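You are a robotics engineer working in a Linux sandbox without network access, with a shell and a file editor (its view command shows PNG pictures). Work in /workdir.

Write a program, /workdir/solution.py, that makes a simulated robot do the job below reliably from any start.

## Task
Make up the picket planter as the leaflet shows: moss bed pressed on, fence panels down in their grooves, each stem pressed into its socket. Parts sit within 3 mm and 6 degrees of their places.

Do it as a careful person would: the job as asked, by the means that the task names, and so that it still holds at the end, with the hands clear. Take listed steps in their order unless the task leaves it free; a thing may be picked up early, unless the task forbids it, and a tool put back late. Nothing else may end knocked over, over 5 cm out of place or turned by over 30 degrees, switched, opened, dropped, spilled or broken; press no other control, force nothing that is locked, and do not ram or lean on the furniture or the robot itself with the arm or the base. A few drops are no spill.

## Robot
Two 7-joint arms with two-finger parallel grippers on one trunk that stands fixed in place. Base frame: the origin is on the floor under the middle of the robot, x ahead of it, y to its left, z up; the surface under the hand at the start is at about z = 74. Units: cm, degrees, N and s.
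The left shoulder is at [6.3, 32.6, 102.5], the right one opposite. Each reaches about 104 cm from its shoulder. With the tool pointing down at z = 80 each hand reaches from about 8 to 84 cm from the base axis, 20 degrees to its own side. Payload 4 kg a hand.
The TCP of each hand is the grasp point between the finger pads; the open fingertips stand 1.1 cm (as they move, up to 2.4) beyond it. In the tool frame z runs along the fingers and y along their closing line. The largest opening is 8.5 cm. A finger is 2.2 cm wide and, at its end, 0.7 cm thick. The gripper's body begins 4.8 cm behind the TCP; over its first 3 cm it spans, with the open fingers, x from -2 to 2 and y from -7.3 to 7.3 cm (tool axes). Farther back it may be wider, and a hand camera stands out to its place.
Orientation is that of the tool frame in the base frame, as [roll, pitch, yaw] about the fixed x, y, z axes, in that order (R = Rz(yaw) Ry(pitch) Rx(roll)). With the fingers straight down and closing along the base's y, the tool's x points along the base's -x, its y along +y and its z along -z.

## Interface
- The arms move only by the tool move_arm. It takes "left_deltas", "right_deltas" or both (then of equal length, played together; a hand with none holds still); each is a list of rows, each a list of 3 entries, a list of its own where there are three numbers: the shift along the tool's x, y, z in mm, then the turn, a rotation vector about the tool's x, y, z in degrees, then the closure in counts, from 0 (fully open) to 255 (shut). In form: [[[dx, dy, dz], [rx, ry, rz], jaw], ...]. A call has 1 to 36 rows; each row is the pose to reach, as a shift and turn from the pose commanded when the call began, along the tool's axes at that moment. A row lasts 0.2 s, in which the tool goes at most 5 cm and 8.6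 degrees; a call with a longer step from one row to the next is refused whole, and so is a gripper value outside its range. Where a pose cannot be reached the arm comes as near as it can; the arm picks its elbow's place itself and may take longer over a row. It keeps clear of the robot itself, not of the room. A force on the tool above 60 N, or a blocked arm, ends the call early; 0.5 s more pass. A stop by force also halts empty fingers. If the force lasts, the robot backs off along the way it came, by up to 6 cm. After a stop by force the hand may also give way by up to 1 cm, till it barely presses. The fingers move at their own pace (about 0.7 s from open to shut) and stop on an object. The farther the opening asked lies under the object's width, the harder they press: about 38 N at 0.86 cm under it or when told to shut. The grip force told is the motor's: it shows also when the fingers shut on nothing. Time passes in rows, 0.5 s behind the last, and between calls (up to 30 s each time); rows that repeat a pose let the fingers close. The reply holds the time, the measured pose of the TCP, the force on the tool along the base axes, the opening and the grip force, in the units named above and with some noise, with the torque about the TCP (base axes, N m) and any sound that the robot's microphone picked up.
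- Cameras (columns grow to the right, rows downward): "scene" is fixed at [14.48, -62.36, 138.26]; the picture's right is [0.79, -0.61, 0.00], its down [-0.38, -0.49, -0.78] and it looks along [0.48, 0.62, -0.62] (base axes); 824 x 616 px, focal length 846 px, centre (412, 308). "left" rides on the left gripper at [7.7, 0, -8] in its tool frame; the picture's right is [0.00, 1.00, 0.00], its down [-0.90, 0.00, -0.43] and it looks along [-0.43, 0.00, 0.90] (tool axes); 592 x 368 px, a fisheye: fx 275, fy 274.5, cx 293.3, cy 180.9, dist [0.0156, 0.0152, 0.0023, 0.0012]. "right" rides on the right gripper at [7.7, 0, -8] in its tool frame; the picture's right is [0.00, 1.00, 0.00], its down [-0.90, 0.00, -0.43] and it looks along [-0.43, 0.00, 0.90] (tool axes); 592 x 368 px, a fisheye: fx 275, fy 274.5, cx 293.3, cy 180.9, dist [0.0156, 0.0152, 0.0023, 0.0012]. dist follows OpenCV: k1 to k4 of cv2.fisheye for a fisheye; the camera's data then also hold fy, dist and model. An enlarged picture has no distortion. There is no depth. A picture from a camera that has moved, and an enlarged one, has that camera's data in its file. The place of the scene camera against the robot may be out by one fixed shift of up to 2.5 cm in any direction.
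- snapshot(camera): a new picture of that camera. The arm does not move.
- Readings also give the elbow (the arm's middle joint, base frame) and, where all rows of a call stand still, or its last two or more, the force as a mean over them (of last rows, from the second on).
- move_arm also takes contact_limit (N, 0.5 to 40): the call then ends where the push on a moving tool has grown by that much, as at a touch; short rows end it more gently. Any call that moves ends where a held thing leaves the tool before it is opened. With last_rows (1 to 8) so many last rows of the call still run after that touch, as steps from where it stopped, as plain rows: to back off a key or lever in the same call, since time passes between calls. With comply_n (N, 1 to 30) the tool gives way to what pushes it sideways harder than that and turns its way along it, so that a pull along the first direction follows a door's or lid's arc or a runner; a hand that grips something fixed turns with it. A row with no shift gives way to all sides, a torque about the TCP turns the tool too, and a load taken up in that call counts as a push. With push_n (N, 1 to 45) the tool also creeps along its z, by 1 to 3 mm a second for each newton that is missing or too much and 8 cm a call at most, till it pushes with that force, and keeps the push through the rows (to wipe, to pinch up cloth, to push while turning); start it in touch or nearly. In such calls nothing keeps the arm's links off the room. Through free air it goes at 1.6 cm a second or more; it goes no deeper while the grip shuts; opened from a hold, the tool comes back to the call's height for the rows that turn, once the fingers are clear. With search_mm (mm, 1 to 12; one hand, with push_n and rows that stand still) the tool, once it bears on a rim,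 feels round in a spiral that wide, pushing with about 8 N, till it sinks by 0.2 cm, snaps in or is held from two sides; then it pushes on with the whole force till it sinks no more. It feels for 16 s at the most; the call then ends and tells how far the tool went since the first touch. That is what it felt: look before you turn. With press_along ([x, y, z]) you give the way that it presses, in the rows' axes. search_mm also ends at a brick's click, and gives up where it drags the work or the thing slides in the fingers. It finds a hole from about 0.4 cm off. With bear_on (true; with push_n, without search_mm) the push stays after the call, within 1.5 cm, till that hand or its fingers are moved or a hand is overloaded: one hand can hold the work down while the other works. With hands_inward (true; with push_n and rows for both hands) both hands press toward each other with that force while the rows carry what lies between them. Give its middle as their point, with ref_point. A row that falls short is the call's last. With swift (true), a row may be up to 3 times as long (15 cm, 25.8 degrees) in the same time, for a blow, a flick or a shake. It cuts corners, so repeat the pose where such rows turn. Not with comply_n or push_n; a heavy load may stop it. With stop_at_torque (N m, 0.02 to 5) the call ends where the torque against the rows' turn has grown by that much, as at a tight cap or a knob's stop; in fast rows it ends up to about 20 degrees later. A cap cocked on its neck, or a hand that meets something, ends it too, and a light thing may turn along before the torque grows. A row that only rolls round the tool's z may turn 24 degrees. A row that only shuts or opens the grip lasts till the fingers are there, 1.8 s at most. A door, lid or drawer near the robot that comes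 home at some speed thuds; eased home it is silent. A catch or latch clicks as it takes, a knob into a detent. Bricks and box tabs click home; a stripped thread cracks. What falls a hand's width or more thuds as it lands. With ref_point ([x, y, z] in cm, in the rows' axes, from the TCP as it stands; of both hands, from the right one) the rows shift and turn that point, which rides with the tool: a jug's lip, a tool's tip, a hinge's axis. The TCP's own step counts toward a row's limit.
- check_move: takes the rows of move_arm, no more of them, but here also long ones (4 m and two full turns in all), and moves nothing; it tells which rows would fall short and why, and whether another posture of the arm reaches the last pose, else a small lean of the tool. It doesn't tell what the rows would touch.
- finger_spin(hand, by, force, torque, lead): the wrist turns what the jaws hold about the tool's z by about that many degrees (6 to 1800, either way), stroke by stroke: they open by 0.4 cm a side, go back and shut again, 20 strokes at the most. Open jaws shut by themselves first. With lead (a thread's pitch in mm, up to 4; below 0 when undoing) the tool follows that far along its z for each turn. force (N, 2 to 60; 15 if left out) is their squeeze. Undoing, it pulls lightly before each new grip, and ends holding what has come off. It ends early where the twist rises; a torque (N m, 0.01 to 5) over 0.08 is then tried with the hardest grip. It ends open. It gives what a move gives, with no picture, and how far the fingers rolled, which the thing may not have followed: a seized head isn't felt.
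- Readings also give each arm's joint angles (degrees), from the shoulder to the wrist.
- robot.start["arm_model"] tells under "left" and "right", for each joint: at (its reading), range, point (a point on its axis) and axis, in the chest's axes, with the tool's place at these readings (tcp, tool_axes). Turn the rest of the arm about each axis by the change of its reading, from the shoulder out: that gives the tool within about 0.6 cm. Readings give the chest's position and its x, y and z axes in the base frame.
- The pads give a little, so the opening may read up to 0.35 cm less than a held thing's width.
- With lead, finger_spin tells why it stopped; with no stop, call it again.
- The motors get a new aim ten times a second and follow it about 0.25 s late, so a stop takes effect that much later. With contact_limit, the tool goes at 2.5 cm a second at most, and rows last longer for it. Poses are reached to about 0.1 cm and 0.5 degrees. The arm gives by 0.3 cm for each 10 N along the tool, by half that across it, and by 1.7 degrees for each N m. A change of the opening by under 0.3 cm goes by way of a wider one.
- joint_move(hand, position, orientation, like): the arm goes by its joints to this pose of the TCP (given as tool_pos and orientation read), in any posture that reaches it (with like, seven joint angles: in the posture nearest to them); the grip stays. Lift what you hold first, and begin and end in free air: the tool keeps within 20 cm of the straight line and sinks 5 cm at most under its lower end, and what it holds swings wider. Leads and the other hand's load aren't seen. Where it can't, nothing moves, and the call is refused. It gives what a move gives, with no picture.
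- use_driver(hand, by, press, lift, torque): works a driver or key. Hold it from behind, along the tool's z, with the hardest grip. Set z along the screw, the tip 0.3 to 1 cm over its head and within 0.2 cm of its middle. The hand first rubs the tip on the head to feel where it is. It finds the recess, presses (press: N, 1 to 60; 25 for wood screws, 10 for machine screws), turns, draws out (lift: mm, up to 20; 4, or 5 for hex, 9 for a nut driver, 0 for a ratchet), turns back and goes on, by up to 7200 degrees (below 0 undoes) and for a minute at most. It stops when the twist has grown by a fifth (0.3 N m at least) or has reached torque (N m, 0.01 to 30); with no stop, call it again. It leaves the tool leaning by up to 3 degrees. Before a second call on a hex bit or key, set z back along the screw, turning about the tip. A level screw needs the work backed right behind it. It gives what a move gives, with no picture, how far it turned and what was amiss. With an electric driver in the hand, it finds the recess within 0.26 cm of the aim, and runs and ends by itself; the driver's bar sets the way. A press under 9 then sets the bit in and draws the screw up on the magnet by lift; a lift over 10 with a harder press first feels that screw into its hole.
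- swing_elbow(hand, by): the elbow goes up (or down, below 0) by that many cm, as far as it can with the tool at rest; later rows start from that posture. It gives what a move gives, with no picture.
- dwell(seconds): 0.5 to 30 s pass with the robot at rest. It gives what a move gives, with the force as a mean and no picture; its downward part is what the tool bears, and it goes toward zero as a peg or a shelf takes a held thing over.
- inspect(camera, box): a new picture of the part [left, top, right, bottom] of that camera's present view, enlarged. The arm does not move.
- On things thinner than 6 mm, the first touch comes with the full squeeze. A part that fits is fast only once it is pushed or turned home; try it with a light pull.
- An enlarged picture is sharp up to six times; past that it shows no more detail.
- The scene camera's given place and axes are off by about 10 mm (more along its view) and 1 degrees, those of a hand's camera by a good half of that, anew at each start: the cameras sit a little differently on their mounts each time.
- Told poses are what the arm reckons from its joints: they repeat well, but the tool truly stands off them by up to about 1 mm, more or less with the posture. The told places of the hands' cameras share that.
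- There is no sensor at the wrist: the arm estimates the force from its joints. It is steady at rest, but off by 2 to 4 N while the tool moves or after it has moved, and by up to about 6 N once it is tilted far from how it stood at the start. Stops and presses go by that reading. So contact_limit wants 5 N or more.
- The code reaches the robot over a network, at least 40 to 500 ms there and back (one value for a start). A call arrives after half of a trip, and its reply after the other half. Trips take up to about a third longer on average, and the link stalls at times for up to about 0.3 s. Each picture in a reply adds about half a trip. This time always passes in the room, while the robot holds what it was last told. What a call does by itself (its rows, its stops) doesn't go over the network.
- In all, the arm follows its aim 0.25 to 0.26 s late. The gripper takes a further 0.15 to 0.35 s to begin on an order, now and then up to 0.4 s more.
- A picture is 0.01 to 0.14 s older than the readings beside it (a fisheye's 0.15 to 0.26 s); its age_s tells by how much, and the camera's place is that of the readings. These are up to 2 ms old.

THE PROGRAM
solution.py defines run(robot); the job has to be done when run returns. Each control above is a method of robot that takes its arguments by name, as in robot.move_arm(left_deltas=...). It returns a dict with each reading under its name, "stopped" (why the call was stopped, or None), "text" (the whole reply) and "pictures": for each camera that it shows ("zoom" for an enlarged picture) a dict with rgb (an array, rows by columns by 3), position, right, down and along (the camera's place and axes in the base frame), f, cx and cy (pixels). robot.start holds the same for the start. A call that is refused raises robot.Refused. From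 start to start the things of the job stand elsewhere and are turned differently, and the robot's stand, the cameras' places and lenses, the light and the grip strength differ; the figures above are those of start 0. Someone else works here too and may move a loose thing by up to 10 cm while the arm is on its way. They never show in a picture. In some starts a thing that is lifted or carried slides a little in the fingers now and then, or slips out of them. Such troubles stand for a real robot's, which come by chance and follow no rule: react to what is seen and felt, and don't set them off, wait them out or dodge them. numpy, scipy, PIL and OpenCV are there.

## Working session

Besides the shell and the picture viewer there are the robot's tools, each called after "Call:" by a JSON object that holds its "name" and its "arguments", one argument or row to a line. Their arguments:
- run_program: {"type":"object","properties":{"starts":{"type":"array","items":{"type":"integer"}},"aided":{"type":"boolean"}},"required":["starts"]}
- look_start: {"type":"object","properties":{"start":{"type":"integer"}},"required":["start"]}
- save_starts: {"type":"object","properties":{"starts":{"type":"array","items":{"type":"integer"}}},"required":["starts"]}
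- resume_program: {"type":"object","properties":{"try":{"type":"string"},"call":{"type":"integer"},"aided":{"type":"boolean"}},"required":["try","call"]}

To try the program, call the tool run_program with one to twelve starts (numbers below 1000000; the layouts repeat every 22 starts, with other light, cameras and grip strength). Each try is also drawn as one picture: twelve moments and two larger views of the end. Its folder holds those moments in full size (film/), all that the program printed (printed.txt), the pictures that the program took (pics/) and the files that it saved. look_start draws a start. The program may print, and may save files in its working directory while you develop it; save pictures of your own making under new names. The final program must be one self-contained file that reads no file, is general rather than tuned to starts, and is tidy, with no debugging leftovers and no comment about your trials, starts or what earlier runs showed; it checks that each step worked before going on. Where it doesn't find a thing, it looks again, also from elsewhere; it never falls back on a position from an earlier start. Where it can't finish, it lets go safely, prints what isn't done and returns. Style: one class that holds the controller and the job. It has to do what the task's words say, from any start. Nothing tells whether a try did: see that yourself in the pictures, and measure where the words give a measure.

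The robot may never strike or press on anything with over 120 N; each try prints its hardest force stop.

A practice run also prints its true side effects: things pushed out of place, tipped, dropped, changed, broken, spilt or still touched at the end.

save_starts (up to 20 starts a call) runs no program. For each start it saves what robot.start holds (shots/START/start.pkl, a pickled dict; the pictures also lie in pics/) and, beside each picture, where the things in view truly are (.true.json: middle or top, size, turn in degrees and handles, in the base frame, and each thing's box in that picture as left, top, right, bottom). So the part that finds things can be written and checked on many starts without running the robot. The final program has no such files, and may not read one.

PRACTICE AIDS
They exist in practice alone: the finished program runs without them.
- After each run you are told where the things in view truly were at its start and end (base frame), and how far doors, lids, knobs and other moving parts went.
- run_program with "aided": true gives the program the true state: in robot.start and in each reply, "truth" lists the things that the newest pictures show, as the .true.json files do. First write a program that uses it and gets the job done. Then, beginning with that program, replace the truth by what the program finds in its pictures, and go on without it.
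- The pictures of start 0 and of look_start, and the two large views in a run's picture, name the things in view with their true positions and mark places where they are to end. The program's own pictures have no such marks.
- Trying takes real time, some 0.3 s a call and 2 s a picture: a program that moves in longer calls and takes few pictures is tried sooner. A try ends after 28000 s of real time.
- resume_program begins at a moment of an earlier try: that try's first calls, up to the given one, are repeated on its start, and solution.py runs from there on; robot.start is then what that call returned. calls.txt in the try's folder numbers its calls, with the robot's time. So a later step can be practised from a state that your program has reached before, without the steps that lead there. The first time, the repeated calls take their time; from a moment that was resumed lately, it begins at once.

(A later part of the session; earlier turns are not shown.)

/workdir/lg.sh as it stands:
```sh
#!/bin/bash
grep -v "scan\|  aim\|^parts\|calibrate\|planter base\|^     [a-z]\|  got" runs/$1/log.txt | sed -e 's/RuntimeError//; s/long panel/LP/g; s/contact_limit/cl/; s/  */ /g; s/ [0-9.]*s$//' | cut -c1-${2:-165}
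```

```bash
cd /workdir; ./lg.sh 021_start76 165 | grep -v "^ off\|move_arm None" | sed -n '1,/== LP/p' | head -40; echo ......; ./lg.sh 021_start76 165 | grep -v "^ off\|move_arm None" | sed -n '/== short/,$p' | uniq | head -75
```

```text
== moss bed call 66 t=142.9 cpu 13
 pick left merit 73.2 at [-0. -3.6 3.09] w 5 cost 0.8 z [ 0. -0. -1.] x [0. 1. 0.] call 69
 fit [19] l [0.87] moved [0.37 2.36] moss bed [59.6 31.68 76.9 ] yaw 2.4 tilt 0.0 true d=[ 0.1 0.02 -0. ] yaw 92.0 tilt 0
 shut 4.99 [-1.6, -1.3, -1.1]
 DROP hover moss bed [47.17 4.98 85.47] yaw 0.2 tilt 0.2 true d=[0.03 0.02 0.03] yaw 90.0 tilt 0 call 76
!! ('the moss bed was dropped for practice') call 77 view 19
 search [20, 29] 1 [0.65] moss bed [47.2 5.06 78.67] yaw 0.2 tilt 36.4 true d=[-0.2 -0.06 -0.07] yaw 90.0 tilt 0
 fit [30, 31] l [0.67 0.62] moved [0.29 3.34] moss bed [47.08 4.88 78.96] yaw 0.3 tilt 34.9 true d=[-0.08 0.12 -0.36] yaw 90.0 tilt 0
== moss bed call 127 t=275.2 cpu 21
 fit [34, 35] l [0.69 0.47] moved [0.46 5.25] moss bed [47.1 4.8 79.3] yaw -0.0 tilt 40.1 true d=[-0.1 0.2 -0.7] yaw 90.0 tilt 0
 pick left merit 53.5 at [-0. -3.6 3.09] w 5 cost 0.8 z [-0.52 -0. -0.86] x [ 0. -1. 0.] call 133
 fit [36] l [0.5] moved [0.52 0.08] moss bed [47.4 4.37 79.3 ] yaw 0.0 tilt 40.1 true d=[-0.4 0.63 -0.7 ] yaw 90.0 tilt 0
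 shut 2.18 [15.5, 2.0, 16.7]
 #139 move l False {'step': 1.5, 'cl': 20} left [1.45 0.15 2.04] 1.5 F [-1.2, 2.0, -0.3] w 6.32 
!! ('the moss bed was missed by the fingers') call 139 view 36
 search [37, 46] 1 [0.63] moss bed [46.58 5.4 78.31] yaw 2.3 tilt 36.2 true d=[-0.18 -0.4 0.19] yaw 91.0 tilt 0
 fit [47, 48] l [0.58 0.67] moved [ 0.85 14.25] moss bed [46.63 5.2 77.78] yaw 0.8 tilt 22.0 true d=[-0.23 -0.2 0.72] yaw 91.0 tilt 0
== moss bed call 189 t=404.3 cpu 29
 fit [51, 52] l [0.51 0.67] moved [0.84 4.24] moss bed [46.43 4.91 78.44] yaw 0.6 tilt 26.2 true d=[-0.03 0.09 0.06] yaw 91.0 tilt 0
 pick right merit 41.5 at [-0. -6.88 3.36] w 5 cost 16.3 z [-0.27 0.42 -0.87] x [0.11 0.91 0.4 ] call 196
 fit [53] r [0.52] moved [0.73 0.5 ] moss bed [45.78 5.24 78.44] yaw 1.1 tilt 26.2 true d=[ 0.62 -0.24 0.06] yaw 91.0 tilt 0
 shut 5.62 [3.3, -0.1, 1.1]
 meas [54, 55] [0.55 0.66 0.23 0.46] grip [-0.6 -0.04 0.35 -0.02 0.65 1.43] base [-0.07 0.04 -0.02] w [ 0.02 -0. 0.02]
 meas [56, 57] [0.57 0.71 0.72 0.47] grip [ 0. 0.01 0.15 -0.03 0.09 -0.06] base [ 0.05 0.01 -0.02] w [0.09 0.01 0.02]
 #210 move_arm stopped in row 7 (right hand): the force on the tool changed by as much as was asked; the commanded pose now lies on the row's line, as far along as t
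 #210 move r False {'step': 0.5, 'cl': 8} left [-0.01 -0.05 -2.95] 0.3 F [-1.5, 0.2, -1.4] w 5.03 
 #211 move_arm stopped in row 3 (right hand): the force on the tool changed by as much as was asked; the commanded pose now lies on the row's line, as far along as t
 #211 move r False {'step': 0.5, 'cl': 8} left [-0.08 0.06 -2.16] 0.4 F [-0.8, 0.4, -0.1] w 5.03 
 #212 move_arm stopped in row 3 (right hand): the force on the tool changed by as much as was asked; the commanded pose now lies on the row's line, as far along as t
 #212 move r False {'step': 0.5, 'cl': 8} left [-0.01 -0.04 -2.06] 0.6 F [-0.3, 1.5, -2.0] w 5.03 
 #216 move_arm stopped in row 14 (right hand): the force on the tool changed by as much as was asked; the commanded pose now lies on the row's line, as far along as 
 #216 move r False {'step': 0.07, 'cl': 13} left [-0.02 -0.16 -1.64] 0.2 F [-0.9, -0.1, 0.9] w 4.99 
 pressed right [0. 0. 1.6] z [ 0.01 0.41 -0.91] 
 #218 move_arm stopped in row 17 (right hand): the force on the tool changed by as much as was asked; the commanded pose now lies on the row's line, as far along as 
 #218 move r False {'step': 0.07, 'cl': 22} left [-0.02 -0.19 -2.03] 0.4 F [-0.2, 0.1, 0.2] w 4.99 
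 pressed right [0. 0. 1.6] z [ 0.01 0.41 -0.91] 
 meas [58, 59] [0.55 0.89 0.25 0.49] grip [ 0.23 -0.01 -0.39 0.03 -0.82 -1.05] base [-0.07 0.01 0. ] w [-0.02 0.01 -0.01]
 meas [60, 61] [0.53 0.89 0.76 0.5 ] grip [ 0.05 0.02 0.01 0. -0.02 -0.02] base [-0.02 0.04 0.01] w [-0.06 0.04 -0.01]
 #232 move_arm stopped in row 6 (right hand): the force on the tool changed by as much as was asked; the commanded pose now lies on the row's line, as far along as t
 #232 move r False {'step': 0.25, 'cl': 13} left [ 0.08 0. -0.82] 0.4 F [-1.2, 0.1, 2.2] w 4.99 
......
== short panel call 430 t=983.1 cpu 65
 pick left merit 68.9 at [0. 0. 6.14] w 0.32 cost 0.0 z [ 0. -0. -1.] x [1. 0. 0.] call 433
 fit [107] l [0.92] moved [0.31 0.03] short panel [48.04 24.53 78.2 ] yaw 0.0 tilt 0.0 true d=[-0.04 -0.03 -0.1 ] yaw 0.0 tilt 0
 shut 0.31 [-1.0, 0.5, -1.4]
 DROP hover short panel [ 45.49 -10.01 86.87] yaw -0.9 tilt 0.4 true d=[-0.09 -0.09 -0.07] yaw -1.0 tilt 0 call 440
!! ('the short panel was dropped for practice') call 441 view 107
 search [108, 117] 1 [0.33] short panel [45.63 -8.04 81.85] yaw -85.9 tilt 78.4 true d=[-0.03 0.24 -0.45] yaw 0.0 tilt 68
 fit [118, 119, 120] r [0.88 0.58 0.68] moved [ 1.07 10.75] short panel [45.75 -7.98 81.31] yaw -89.7 tilt 68.7 true d=[-0.15 0.18 0.09] yaw 0.0 tilt 68
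 fit [118, 119, 120] r [0.88 0.57 0.68] moved [ 1.07 10.85] short panel [45.75 -7.98 81.32] yaw -89.7 tilt 68.5 true d=[-0.15 0.18 0.08] yaw 0.0 tilt 68
== short panel call 494 t=1124.7 cpu 78
 fit [123, 124, 125] r [0.78 0.78 0.82] moved [0.05 0.58] short panel [45.75 -7.95 81.39] yaw -89.5 tilt 68.0 true d=[-0.15 0.15 0.01] yaw 0.0 tilt 68
 fit [123, 124, 125] r [0.78 0.78 0.81] moved [0.05 0.55] short panel [45.75 -7.95 81.39] yaw -89.5 tilt 68.0 true d=[-0.15 0.15 0.01] yaw 0.0 tilt 68
 pick left merit 80.9 at [0. 0. 6.14] w 0.32 cost 0.0 z [ 0. -0. -1.] x [1. 0. 0.] call 504
 fit [126] l [0.97] moved [0.16 0.28] short panel [48.05 28.74 78.2 ] yaw -0.3 tilt 0.0 true d=[-0.05 -0.04 -0.1 ] yaw 0.0 tilt 0
 shut 0.31 [-1.6, 0.0, 0.6]
 DROP low short panel [48.04 28.21 81.77] yaw -8.3 tilt 6.2 true d=[-0.04 -0.01 -0.07] yaw -8.0 tilt 6 call 510
!! ('the short panel was dropped for practice') call 511 view 126
 search [127, 136] 1 [0.62] short panel [54.07 30.08 75.38] yaw 58.3 tilt 88.3 true d=[-0.17 -0.18 0.02] yaw -31.0 tilt 90
 fit [137, 138, 139] l [0.69 0.78 0.74] moved [0.36 3.23] short panel [53.92 29.83 75.47] yaw 58.9 tilt 90.2 true d=[-0.02 0.07 -0.07] yaw -31.0 tilt 90
 fit [137, 138, 139] l [0.69 0.78 0.73] moved [0.36 3.28] short panel [53.92 29.83 75.47] yaw 58.9 tilt 90.2 true d=[-0.02 0.07 -0.07] yaw -31.0 tilt 90
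== short panel call 562 t=1266.8 cpu 95
 fit [142, 143, 144] r [0.25 0.49 0.93] moved [0.21 0.4 ] short panel [45.72 -7.82 81.54] yaw -89.5 tilt 68.4 true d=[-0.12 0.02 -0.14] yaw 0.0 tilt 68
 fit [142, 143, 144] r [0.25 0.49 0.92] moved [0.21 0.41] short panel [45.72 -7.82 81.54] yaw -89.5 tilt 68.4 true d=[-0.12 0.02 -0.14] yaw 0.0 tilt 68
 pick left merit 0.1 at [ 1.62 -1.97 3. ] w 6.0 cost 40 z [-0. -0.37 -0.93] x [-1. -0.01 0.01] call 573
 fit [145] l [0.92] moved [0.21 0.21] short panel [45.54 -7.95 81.54] yaw -89.7 tilt 68.4 true d=[ 0.06 0.15 -0.14] yaw 0.0 tilt 68
 #577 move_arm stopped in row 9 (left hand): the force on the tool changed by as much as was asked; the commanded pose now lies on the row's line, as far along as th
 #577 move l False {'step': 0.08, 'cl': 6} left [-0.05 -0.2 -0.59] 0.3 F [-2.5, 1.7, -0.9] w 7.22 
 shut 0.0 [-2.1, 0.7, -1.0]
!! ('the short panel was missed by the fingers') call 581 view 145
 search [146, 155] 1 [0.26] short panel [45.49 -4.66 78.38] yaw 0.5 tilt 80.6 true d=[ 0.21 -0.64 2.02] yaw -2.0 tilt 90
 fit [156, 157, 158] r [0.48 0.61 0.82] moved [ 5.62 172.17] short panel [45.13 -4.74 78.33] yaw 177.9 tilt 90.1 true d=[ 0.57 -0.56 2.07] yaw -2.0 tilt 90
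 fit [156, 157, 158] r [0.48 0.62 0.82] moved [ 5.64 172.25] short panel [45.16 -4.73 78.32] yaw 178.5 tilt 89.6 true d=[ 0.54 -0.57 2.08] yaw -2.0 tilt 90
== short panel call 634 t=1426.1 cpu 110
 fit [161, 162, 163] l [0.63 0.62 0.5 ] moved [0.08 1.89] short panel [53.9 29.87 75.4 ] yaw 58.9 tilt 90.3 true d=[0. 0.03 0. ] yaw -31.0 tilt 90
 fit [161, 162, 163] l [0.59 0.68 0.49] moved [0.09 1.74] short panel [53.9 29.86 75.38] yaw 59.0 tilt 90.2 true d=[-0. 0.04 0.02] yaw -31.0 tilt 90
 pick left merit -5.1 at [ 1.62 -1.97 3. ] w 6.0 cost 40 z [ 0.02 -0.02 -1. ] x [ 0.86 -0.52 0.03] call 644
 fit [164] l [0.84] moved [0.14 0.13] short panel [54.02 29.94 75.38] yaw 59.1 tilt 90.2 true d=[-0.12 -0.04 0.02] yaw -31.0 tilt 90
 #648 move l True {'step': 0.08, 'cl': 6} left [-0.04 -0.01 -0.25] 0.4 F [-2.6, 0.5, 3.6] w 7.25 
 shut 5.81 [-0.9, -0.6, 4.5]
 pick right merit 148.0 at [-1.69 0. 6.36] w 0.32 cost 23.3 z [-0.08 0.69 -0.72] x [-0.99 -0.01 0.11] call 656
 fit [165, 166] r [0.96 0.87] moved [0.2 1.99] short panel [ 46.75 -3.51 106.13] yaw -123.9 tilt 47.6 true d=[ 0.05 0.11 -0.13] yaw 161.0 tilt 47
 shut 0.31 [-1.5, 1.6, 1.7]
== short panel call 664 t=1515.9 cpu 118
 meas [167, 168] [0.96 0.94 0.27 0.51 0.36 0.53] grip [ 0.12 -0.01 -0.02 -0.1 -0.32 -0.09] base [-0.16 0.12 0.01] w [ 0.09 -0.06 0.04]
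 #671 move r True {'step': 0.15, 'cl': 6} left [ 0.03 -0.05 0.01] 0.5 F [-0.6, 3.4, 2.1] w 0.31 
 meas [169, 170] [0.76 0.9 0.81 0.6 0.75 0.68] grip [-0.06 -0.02 0.1 -0.01 0.14 0. ] base [-0.05 0.17 0.1 ] w [ 0.09 -0.09 -0.04]
 #675 move r True {'step': 0.07, 'cl': 6} left [ 0.02 0.03 -0.06] 0.2 F [0.6, 1.4, 1.8] w 0.31 
 pressed right [ -0. -15.2 1.6] z [-0.5 0. -0.87] 
== short panel call 677 t=1546.0 cpu 120
 fit [171, 172, 173] r [0.3 0.44 0.42] moved [0.89 4.92] short panel [45.38 -4.99 78.91] yaw 176.2 tilt 93.4 true d=[ 0.32 -0.31 1.49] yaw -2.0 tilt 90
 fit [171, 172, 173] r [0.33 0.46 0.43] moved [1.04 6.35] short panel [45.38 -5.02 79. ] yaw 175.6 tilt 94.2 true d=[ 0.32 -0.28 1.4 ] yaw -2.0 tilt 90
!! ('the short panel is not where it was seen') call 684 view 173
 search [174, 183] 1 [0.35] short panel [45.15 -4.67 78.55] yaw 177.4 tilt 89.7 true d=[ 0.55 -0.63 1.85] yaw -2.0 tilt 90
 fit [184, 185, 186] r [0.26 0.49 0.32] moved [0.14 8.85] short panel [45.08 -4.83 78.8 ] yaw 178.9 tilt 86.5 true d=[ 0.62 -0.47 1.6 ] yaw -2.0 tilt 90
 fit [184, 185, 186] r [0.33 0.39 0.17] moved [0.08 9.82] short panel [45.17 -4.73 78.57] yaw 177.7 tilt 90.7 true d=[ 0.53 -0.57 1.83] yaw -2.0 tilt 90
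 fit [187, 188, 189] r [0.4 0.4 0.31] moved [ 1.62 25.7 ] short panel [44.33 -4.87 78.33] yaw -163.3 tilt 107.5 true d=[ 1.37 -0.43 2.07] yaw -2.0 tilt 90
 fit [187, 188, 189] r [0.34 0.48 0.22] moved [ 1.83 35.78] short panel [44.98 -5.02 78.56] yaw -153.0 tilt 110.9 true d=[ 0.72 -0.28 1.84] yaw -2.0 tilt 90
== short panel call 742 t=1680.7 cpu 137
!! ('no short panel can be taken') call 742 view 191
 search [192, 201] 1 [0.31] short panel [45.38 -4.56 78.3 ] yaw 1.1 tilt 82.3 true d=[ 0.32 -0.74 2.1 ] yaw -2.0 tilt 90
 fit [202, 203, 204] r [0.57 0.57 0.43] moved [ 2.16 21.81] short panel [44.17 -5.44 76.44] yaw -1.7 tilt 86.9 true d=[1.53 0.14 3.96] yaw -2.0 tilt 90
 fit [202, 203, 204] r [0.67 0.55 0.62] moved [ 2.56 22.38] short panel [44.16 -5.97 76.24] yaw -2.0 tilt 85.9 true d=[1.54 0.67 4.16] yaw -2.0 tilt 90
== short panel call 794 t=1785.7 cpu 146
 fit [207, 208, 209] r [0.35 1. 0.16] moved [2.15 4.79] short panel [44.2 -4.07 75.33] yaw -1.0 tilt 82.2 true d=[ 1.5 -1.23 5.07] yaw -2.0 tilt 90
 fit [207, 208, 209] r [0.85 0.42 0.15] moved [3.01 4.94] short panel [44.16 -3.02 75.4 ] yaw 0.4 tilt 82.2 true d=[ 1.54 -2.28 5. ] yaw -2.0 tilt 90
 shove False short panel [44.16 -3.02 75.4 ] yaw 0.4 tilt 82.2 true d=[ 1.54 -2.28 5. ] yaw -2.0 tilt 90 call 804
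!! ('no short panel can be taken') call 804 view 209
== short panel call 850 t=1908.6 cpu 154
 fit [222, 223, 224] r [0.12 0.84 0.44] moved [0.43 5.17] short panel [44.46 -2.76 75.2 ] yaw 5.1 tilt 80.8 true d=[ 1.24 -2.54 5.2 ] yaw -2.0 tilt 90
 fit [222, 223, 224] r [0.12 0.84 0.44] moved [0.43 5.32] short panel [44.46 -2.77 75.19] yaw 5.3 tilt 80.7 true d=[ 1.24 -2.53 5.21] yaw -2.0 tilt 90
 shove False short panel [44.46 -2.77 75.19] yaw 5.3 tilt 80.7 true d=[ 1.24 -2.53 5.21] yaw -2.0 tilt 90 call 857
!! ('no short panel can be taken') call 857 view 224
== short panel call 902 t=2011.8 cpu 161
 fit [237, 238, 239] r [0. 0.21 0.31] moved [ 0.87 14.27] short panel [44.46 -2.9 75.23] yaw 19.4 tilt 77.3 true d=[ 1.24 -2.4 5.17] yaw -2.0 tilt 90
 fit [237, 238, 239] r [0. 0.27 0.14] moved [ 5.5 166.14] short panel [44.06 -3.12 75.2 ] yaw -160.9 tilt 102.1 true d=[ 1.64 -2.18 5.2 ] yaw -2.0 tilt 90
```

```bash
cd /workdir && ls && wc -l src/*.py && cat build.sh drop.sh && ls runs | tail -20
```

```text
CAL.pkl
LF.pkl
MT.pkl
PS.pkl
build.sh
dev.py
drop.sh
e1.py
e2.py
e3.py
e4.py
ed.py
fake.py
fall.py
fall2.py
final.py
lg.sh
lib1.py
log.txt
mont.py
old
pics
rep.py
runs
shots
solution.py
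src
start0
t.out
t.py
t1.py
t10.py
t11.py
t12.py
t13.py
t14.py
t2.py
t3.py
t4.py
t5.py
t6.py
t7.py
t8.py
t9.py
topv.py
v
why.py
   82 src/body.py
   83 src/dbg.py
   27 src/drop.py
  154 src/find.py
  175 src/geo.py
   22 src/head.py
  870 src/job.py
  169 src/parts.py
  101 src/pic.py
 1683 total
#!/bin/bash
cd /workdir
python - "$1" <<'P'
import sys
s="\n\n\n".join(open(f'src/{f}.py').read().strip() for f in 'head geo body pic parts find job'.split())+"\n"
open('final.py','w').write(s)
open('solution.py','w').write(s+(open('src/dbg.py').read() if sys.argv[1]!='final' else ''))
P
#!/bin/bash
cd /workdir; ./build.sh; echo "$1" >> solution.py; cat src/drop.py >> solution.py
016_start73
016_start74
018_start48
018_start51
018_start64
019_start48
019_start51
019_start64
019_start74
020_start75
020_start76
020_start77
020_start78
020_start79
020_start80
020_start81
020_start82
021_start76
021_start78
021_start81
```

```bash
cd /workdir && cat src/head.py src/geo.py src/body.py src/pic.py
```

```text
"""Make up the picket planter: moss bed, fence panels, tulips and grass tufts.

The hand cameras are calibrated on the planter base and find the parts. One hand sets each part while
the other watches, so the part is measured against the base before it goes in and after.
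Units are cm and degrees; poses are 4 x 4 matrices.
"""
from collections import namedtuple
from contextlib import suppress
from functools import cache
from itertools import product
from types import SimpleNamespace

import cv2
import numpy as np
from numpy.linalg import inv, norm
from scipy import ndimage
from scipy.sparse.csgraph import dijkstra
from scipy.spatial import ConvexHull
from scipy.spatial.transform import Rotation

cv2.setNumThreads(1)

# ---------------------------------------------------------------- geometry

X, Y, Z = np.eye(3)


def unit(v):
    return v / (norm(v, axis=-1, keepdims=True) + 1e-12)


def turn_of(pose):
    """Rotation vector of a pose."""
    return Rotation.from_matrix(pose[..., :3, :3]).as_rotvec(degrees=True)


def sin(degrees):
    return np.sin(np.radians(degrees))


def cos(degrees):
    return np.cos(np.radians(degrees))


def frame(place=(0, 0, 0), axes=np.eye(3)):
    pose = np.eye(4)
    pose[:3, :3], pose[:3, 3] = axes, place
    return pose


def shift(x=0.0, y=0.0, z=0.0):
    return frame((x, y, z))


def turn(x=0.0, y=0.0, z=0.0):
    return frame(axes=cv2.Rodrigues(np.radians([x, y, z], dtype=float))[0])


def nudge(six):
    return shift(*six[:3]) @ turn(*six[3:])


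def nudges(sixes):
    poses = np.tile(np.eye(4), (len(sixes), 1, 1))
    poses[:, :3, :3], poses[:, :3, 3] = Rotation.from_rotvec(sixes[:, 3:], degrees=True).as_matrix(), sixes[:, :3]
    return poses


def nudge_about(point, six):
    return shift(*point) @ nudge(six) @ shift(*-point)


def towards(place, z, x):
    """Pose at a place with the given z axis and its x axis as near to x as can be."""
    z = unit(np.asarray(z, float))
    y = unit(np.cross(z, x))
    return frame(place, np.c_[np.cross(y, z), y, z])


def carry(pose, points):
    return np.asarray(points, float) @ pose[:3, :3].T + pose[:3, 3]


def apart(a, b):
    """Distance and angle between two poses."""
    return norm(a[:3, 3] - b[:3, 3]), norm(turn_of(inv(a) @ b))


def between(poses, step=4.0):
    """Poses along straight lines through the given ones, a row of move_arm apart, without the first."""
    path = []
    for a, b in zip(poses, poses[1:]):
        distance, angle = apart(a, b)
        count = int(max(distance / step, angle / 8)) + 1
        change = np.r_[(inv(a) @ b)[:3, 3], turn_of(inv(a) @ b)]
        path += [a @ nudge(change * k / count) for k in range(1, count + 1)]


def block(x, y, z):
    """A cuboid given by its spans, as the matrix that maps the cube from -1 to 1 onto it."""
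    spans = np.array([x, y, z], float)
    return frame(spans.mean(1), np.diag(abs(spans[:, 1] - spans[:, 0]) / 2))


def about(half):
    return -half, half


def corners(blocks):
    cube = np.array(list(product((-1, 1), (-1, 1), (-1, 1), (1,))))
    return (cube @ np.swapaxes(blocks, -1, -2))[..., :3].reshape(-1, 3)


def grown(blocks, margin):
    sizes = norm(blocks[:, :3, :3], axis=1)
    return blocks * np.c_[1 + margin / sizes, np.ones(len(blocks))][:, None]


def gaps(moving, fixed, enough=2.5):
    """For each set of moving blocks, how far it is at least from all fixed blocks, up to enough."""
    def separation(axes, a, b):
        reach = abs(axes @ a[..., :3, :3]).sum(-1) + abs(axes @ b[..., :3, :3]).sum(-1)
        return (abs(axes @ (a - b)[..., :3, 3:])[..., 0] - reach).max(-1)

    def sides(blocks):
        return unit(np.swapaxes(blocks[..., :3, :3], -1, -2))

    result = np.full(len(moving), enough)
    which, i, k = np.nonzero(separation(sides(fixed), moving[:, :, None], fixed) < enough)
    a, b = moving[which, i], fixed[k]
    across = unit(np.cross(sides(a)[:, :, None], sides(b)[:, None])).reshape(-1, 9, 3)
    np.minimum.at(result, which, separation(np.concatenate([sides(a), sides(b), across], 1), a, b))
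    return result


def screened(points, eye, blocks):
    """Which points have one of the blocks between them and the eye."""
    inverse = inv(blocks)[:, :3]
    start = inverse[..., :3] @ (points + 0.25 * unit(eye - points)).T + inverse[..., 3:]
    rate = (inverse @ np.r_[eye, 1])[..., None] - start + 1e-9
    a, b = (-1 - start) / rate, (1 - start) / rate
    return (np.minimum(a, b).max(1).clip(0) < np.maximum(a, b).min(1).clip(None, 1)).any(0)


def ring(radius, z, centre=(0, 0), sides=20):
    a = np.arange(sides) * 2 * np.pi / sides
    return np.c_[centre[0] + radius * np.cos(a), centre[1] + radius * np.sin(a), np.full(sides, z)]


def lathe(profile, centre=(0, 0), sides=20):
    return np.vstack([ring(radius, z, centre, sides) for radius, z in profile])


def slab(half_x, half_y, height, radius, bevel):
    """Corner points of a cuboid with rounded upright edges."""
    profile = [(radius - bevel, 0), (radius, bevel), (radius, height - bevel), (radius - bevel, height)]
    return np.vstack([lathe(profile, centre, 12) for centre in product(about(half_x - radius), about(half_y - radius))])


def shape(solids, step, marks=()):
    """Edge samples of a body made of convex solids and of outlines drawn on its faces."""
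    edges, planes = [], []
    for owner, points in enumerate(solids):
        hull = ConvexHull(points)
        normals = hull.equations[:, :3]
        planes.append(np.unique(hull.equations.round(5), axis=0))
        for i, k in product(range(len(normals)), range(3)):
            j = hull.neighbors[i, k]
            if j > i and normals[i] @ normals[j] < 0.9999:
                edges.append((*points[np.delete(hull.simplices[i], k)], normals[i], normals[j], owner))
    for outline, normal in marks:
        for a, b in zip(outline, np.roll(outline, 1, axis=0)):
            out = normal + 0.01 * unit(np.cross(normal, b - a))
            edges.append((a, b, out, out, -1))
    rows = []
    for a, b, n1, n2, owner in edges:
        count = max(1, round(norm(b - a) / step))
        rows += [(a + (b - a) * (k + 0.5) / count, unit(b - a), n1, n2, owner) for k in range(count)]
    columns = zip(("points", "tangent", "n1", "n2", "owner"), map(np.array, zip(*rows)))
    return SimpleNamespace(**dict(columns), planes=planes)


def outline_seen(body, eye):
    """Numbers of the body's edge samples that show from the eye."""
    sight = unit(eye - body.points)
    a, b = (body.n1 * sight).sum(1), (body.n2 * sight).sum(1)
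    pick = np.flatnonzero((a * b < 0) | ((body.owner < 0) & (a > 0.2)))
    for owner, faces in enumerate(body.planes):
        depth = body.points[pick] @ faces[:, :3].T + faces[:, 3] - 0.02
        rate = (eye - body.points[pick]) @ faces[:, :3].T + 1e-9
        enter = np.where(rate < 0, -depth / rate, 0).max(1).clip(0)
        leave = np.where(rate > 0, -depth / rate, 1).min(1).clip(None, 1)
        pick = pick[(enter >= leave) | np.isin(body.owner[pick], (owner, -1))]
    return pick


# ---------------------------------------------------------------- the robot

SIDE = {"left": 1, "right": -1}
OTHER = {"left": "right", "right": "left"}
UPPER_ARM, FOREARM, WRIST = 42.08, 31.44, 30.95
JOINT_LIMITS = np.array([175, 126, 175, 145, 175, 117, 175])
DOWN = turn(x=180)
SHUT, WIDE = 0.0, 8.5
CAMERA = towards((7.7, 0, -8), (-0.4311, 0, 0.9023), Y)
HOUSING = [block(about(3.75), about(3.75), (-13, -8.5)), block(about(4.7), about(4.7), (-36, -13)),
           block((5.6, 9.8), about(1.6), (-12.5, -8.0)), block((-6, -3.5), about(2), (-11.7, -7.8)),
           block((0, 8.5), about(4.5), (-19, -13))]
# tool is the tool's pose in the part's frame. Only a firm grip will do for setting the part.
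# feel is how much farther the open fingers go to feel for the ground.
Grip = namedtuple("Grip", "tool width opening cost firm feel")


def fingertip(opening):
    """How far the fingers end beyond the TCP."""
    return np.sqrt(5.7 ** 2 - (opening / 2 - 0.5) ** 2) - 3.25


def gripper(opening):
    """Blocks of the hand in the tool's frame: the six of the fingers first."""
    tip, half = fingertip(opening), opening / 2
    spans = [(1.1, (half, half + 0.7), (tip - 3.75, tip)), (1.1, (half + 0.7, half + 1.35), (tip - 3.75, tip - 0.4)),
             (1.6, (half, half + 2.4), (tip - 6.3, tip - 3.75))]
    fingers = [block(about(x), side * np.array(y), z) for x, y, z in spans for side in (-1, 1)]
    return np.array(fingers + [block(about(2), about(6.2 + 0.13 * opening), (-10, tip - 6.3))] + HOUSING)


def pad_marks(y, z):
    """The light side faces of the finger pads."""
    face = np.array([(1.1, y[0], z[0]), (1.1, y[1], z[0]), (1.1, y[1], z[1]), (1.1, y[0], z[1])])
    return shape([], 0.1, [(face, X), ((face * [1, -1, 1])[::-1], X)])


PADS = {SHUT: pad_marks((0.095, 0.568), (-1.365, 2.053)), WIDE: pad_marks((4.441, 4.95), (-2.668, 0.759))}


def wrist_of(poses):
    return poses[..., :3, 3] - WRIST * poses[..., :3, 2]


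def postures(hand, shoulder, poses):
    """For each tool pose: joint angles with the elbow up, their margin to limits and dead points, and the elbow's place."""
    def bend(direction):
        about_z, about_y = np.arctan2(direction[..., 1], direction[..., 0]), np.arccos(direction[..., 2].clip(-1, 1))
        rotation = Rotation.from_euler("ZY", np.c_[about_z.ravel(), about_y.ravel()]).as_matrix()
        return about_z, about_y, np.swapaxes(rotation.reshape(*about_z.shape, 3, 3), -1, -2)

    side, swivel = SIDE[hand], np.radians(np.arange(-10, 66, 15))[:, None]
    wrist = (wrist_of(poses) - shoulder)[:, None]
    span, ahead = norm(wrist, axis=-1, keepdims=True), unit(wrist)
    up = unit(Z - ahead * ahead[..., 2:])
    along = (UPPER_ARM ** 2 - FOREARM ** 2 + span ** 2) / (2 * span)
    out = np.cos(swivel) * up + np.sin(swivel) * side * np.cross(up, ahead)
    elbow = along * ahead + np.sqrt((UPPER_ARM ** 2 - along ** 2).clip(0)) * out
    q1, q2, upper = bend(unit(elbow))
    q3, q4, lower = bend((upper @ unit(wrist - elbow)[..., None])[..., 0])
    tool = lower @ upper @ poses[:, None, :3, :3]
    q5, q6, _ = bend(tool[..., 2])
    q7 = np.arctan2(-tool[..., 2, 1], tool[..., 2, 0])
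    angles = np.degrees(np.stack([-side * q1, q2, side * q3, q4, side * q5, q6, side * q7], -1))
    margin = np.minimum(JOINT_LIMITS - abs(angles), 40).min(-1)
    lean = np.degrees(np.arccos(ahead[..., 2]) - np.arccos((along[..., 0] / UPPER_ARM).clip(-1, 1)))
    margin = np.minimum(np.min([margin, 1.5 * (angles[..., 3] - 12), 2 * angles[..., 5]], 0), 2 * lean)
    margin = np.where(span[..., 0] < UPPER_ARM + FOREARM, margin, -20)
    best = np.arange(len(poses)), (margin - 9 * abs(swivel[:, 0] - 0.6)).argmax(1)
    return angles[best], margin[best], shoulder + elbow[best]


def limb(a, b):
    return towards(a, b - a, (1, 0.01, 0)) @ block(about(5), about(5), (-3, norm(b - a) + 3))


def pinch(tip, tilt, width, opening, cost, stance=turn(), firm=True, feel=0.0):
    """A grip with the fingers' ends at tip, leaning about their closing line, all in the stance's frame."""
    tool = stance @ shift(*tip) @ turn(y=tilt) @ DOWN @ shift(z=-fingertip(width))
    return Grip(tool, width, opening, cost, firm, feel)


# ---------------------------------------------------------------- pictures

def pixels(view, points):
    """Pixel places of points given in the camera's frame."""
    x, y, z = np.moveaxis(points, -1, 0)
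    if view.dist is None:
        scale = 1 / np.maximum(z, 1e-3)
    else:
        radius = np.hypot(x, y) + 1e-9
        angle = np.arctan2(radius, z).clip(0, 1.6)
        scale = angle * np.polyval(np.r_[view.dist[::-1], 1].astype(angle.dtype), angle ** 2) / radius
    return np.stack([view.f * x * scale + view.cx, view.fy * y * scale + view.cy], -1)


def sample(image, uv, border=cv2.BORDER_REPLICATE):
    uv = uv.astype(np.float32)
    return cv2.remap(image, uv[..., 0], uv[..., 1], cv2.INTER_LINEAR, borderMode=border)


def as_view(picture, **more):
    return SimpleNamespace(rgb=picture["rgb"].astype(np.float32), f=picture["f"], fy=picture.get("fy", picture["f"]),
                           cx=picture["cx"], cy=picture["cy"], dist=picture.get("dist"), colours={}, **more)


def match_edges(view, body, pose, reach, cue, covers):
    """Pair a body's visible edges with edges in the picture, up to reach (cm) away.

    pose is the body's in the camera's frame, and so are the blocks that may cover it. cue turns colours
    into a value that is high on the body; without it any change of colour counts.
    """
    pick = outline_seen(body, inv(pose)[:3, 3])
    pick = pick[~screened(carry(pose, body.points[pick]), np.zeros(3), covers)]
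    points = body.points[pick]
    uv = pixels(view, carry(pose, points))
    along = pixels(view, carry(pose, points + 0.01 * body.tangent[pick])) - uv
    outward = pixels(view, carry(pose, points + 0.01 * (body.n1 + body.n2)[pick])) - uv
    per_cm = view.f / norm(carry(pose, points), axis=1)
    keep = ((uv > 4) & (uv < np.array(view.rgb.shape[1::-1]) - 5)).all(1) & (norm(along, axis=1) > 0.003 * per_cm)
    if keep.sum() < 6:
        return None
    along = unit(along[keep])
    normal = along[:, ::-1] * [1, -1]
    normal *= np.where((normal * outward[keep]).sum(1) < 0, -1, 1)[:, None]
    uv, span = uv[keep], max(3.0, reach * np.median(per_cm[keep]))
    offsets = np.arange(-int(2 * span) - 4, int(2 * span) + 5) / 2
    grid = uv[:, None] + offsets[:, None] * normal[:, None]
    profile = np.mean([sample(view.rgb, grid + k * along[:, None]) for k in (-1.5, -0.5, 0.5, 1.5)], 0)
    if cue:
        slope = -ndimage.gaussian_filter1d(cue(profile), 2, axis=1, order=1)
    else:
        slope = norm(ndimage.gaussian_filter1d(profile, 2, axis=1, order=1), axis=2)
    peaks = (slope[:, 1:-1] >= slope[:, :-2]) & (slope[:, 1:-1] > slope[:, 2:]) & (abs(offsets[1:-1]) <= span)
    score = np.where(peaks, slope[:, 1:-1] * np.exp(-(offsets[1:-1] / span) ** 2), 0)
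    best, rows = score.argmax(1) + 1, np.arange(len(uv))
    low, top, high = (slope[rows, best + k] for k in (-1, 0, 1))
    found = offsets[best] + 0.25 * (low - high) / np.minimum(low - 2 * top + high, -1e-6)
    weight = np.where(score.max(1) > 0, np.clip(top / 3 - 0.25, 0, 1), 0)
    return SimpleNamespace(points=points[keep], normal=normal, weight=weight, span=span, per_cm=np.median(per_cm[keep]),
                           target=(normal * uv).sum(1) + np.where(weight > 0, found, 0))


def misfit(view, pairs, pose):
    return (pixels(view, carry(pose, pairs.points)) * pairs.normal).sum(1) - pairs.target


def fit(sights, start, spread, reaches):
    """Adjust parameters till the bodies' edges lie on those in the pictures.

    A sight is (view, body, place, cue, covers); place(parameters) is the body's pose in the camera's
    frame. spread is how far each parameter may be from start. Gives the parameters and, for each
    sight, the share of its edges that agree (nan where none can be seen).
    """
    start, spread = np.asarray(start, float), np.asarray(spread, float)
    now, shares = start.copy(), np.full(len(sights), np.nan)
    for reach in reaches:
        used = [(k, view, place, match_edges(view, body, place(now), reach, cue, covers))
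                for k, (view, body, place, cue, covers) in enumerate(sights)]
        used = [entry for entry in used if entry[3]]
        if not used:
            break

        def errors(values):
            return np.concatenate([misfit(view, pairs, place(values)) for _, view, place, pairs in used])

        error = errors(now)
        slopes = np.array([(errors(now + 1e-3 * row) - error) / 1e-3 for row in np.diag(spread)]).T
        trust = np.concatenate([pairs.weight for *_, pairs in used])
        width = np.concatenate([np.full(len(pairs.weight), pairs.span) for *_, pairs in used])
        step = np.zeros(len(now))
        for narrow in (1, 0.5, 0.5, 0.25, 0.25, 0.15, 0.15, 0.15):
            weight = trust / (1 + ((error + slopes @ step) / np.maximum(narrow * width, 0.7)) ** 2) ** 2
            normal = slopes.T @ (weight[:, None] * slopes) + 4 * np.eye(len(now))
            step = np.linalg.solve(normal, -slopes.T @ (weight * error) - 4 * (now - start) / spread)
        now = now + step * spread
        shares[:] = np.nan
        for k, view, place, pairs in used:
            near = abs(misfit(view, pairs, place(now))) < max(1.2, 0.05 * pairs.per_cm)
            shares[k] = np.mean(near & (pairs.weight > 0.3))
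    return now, shares
```

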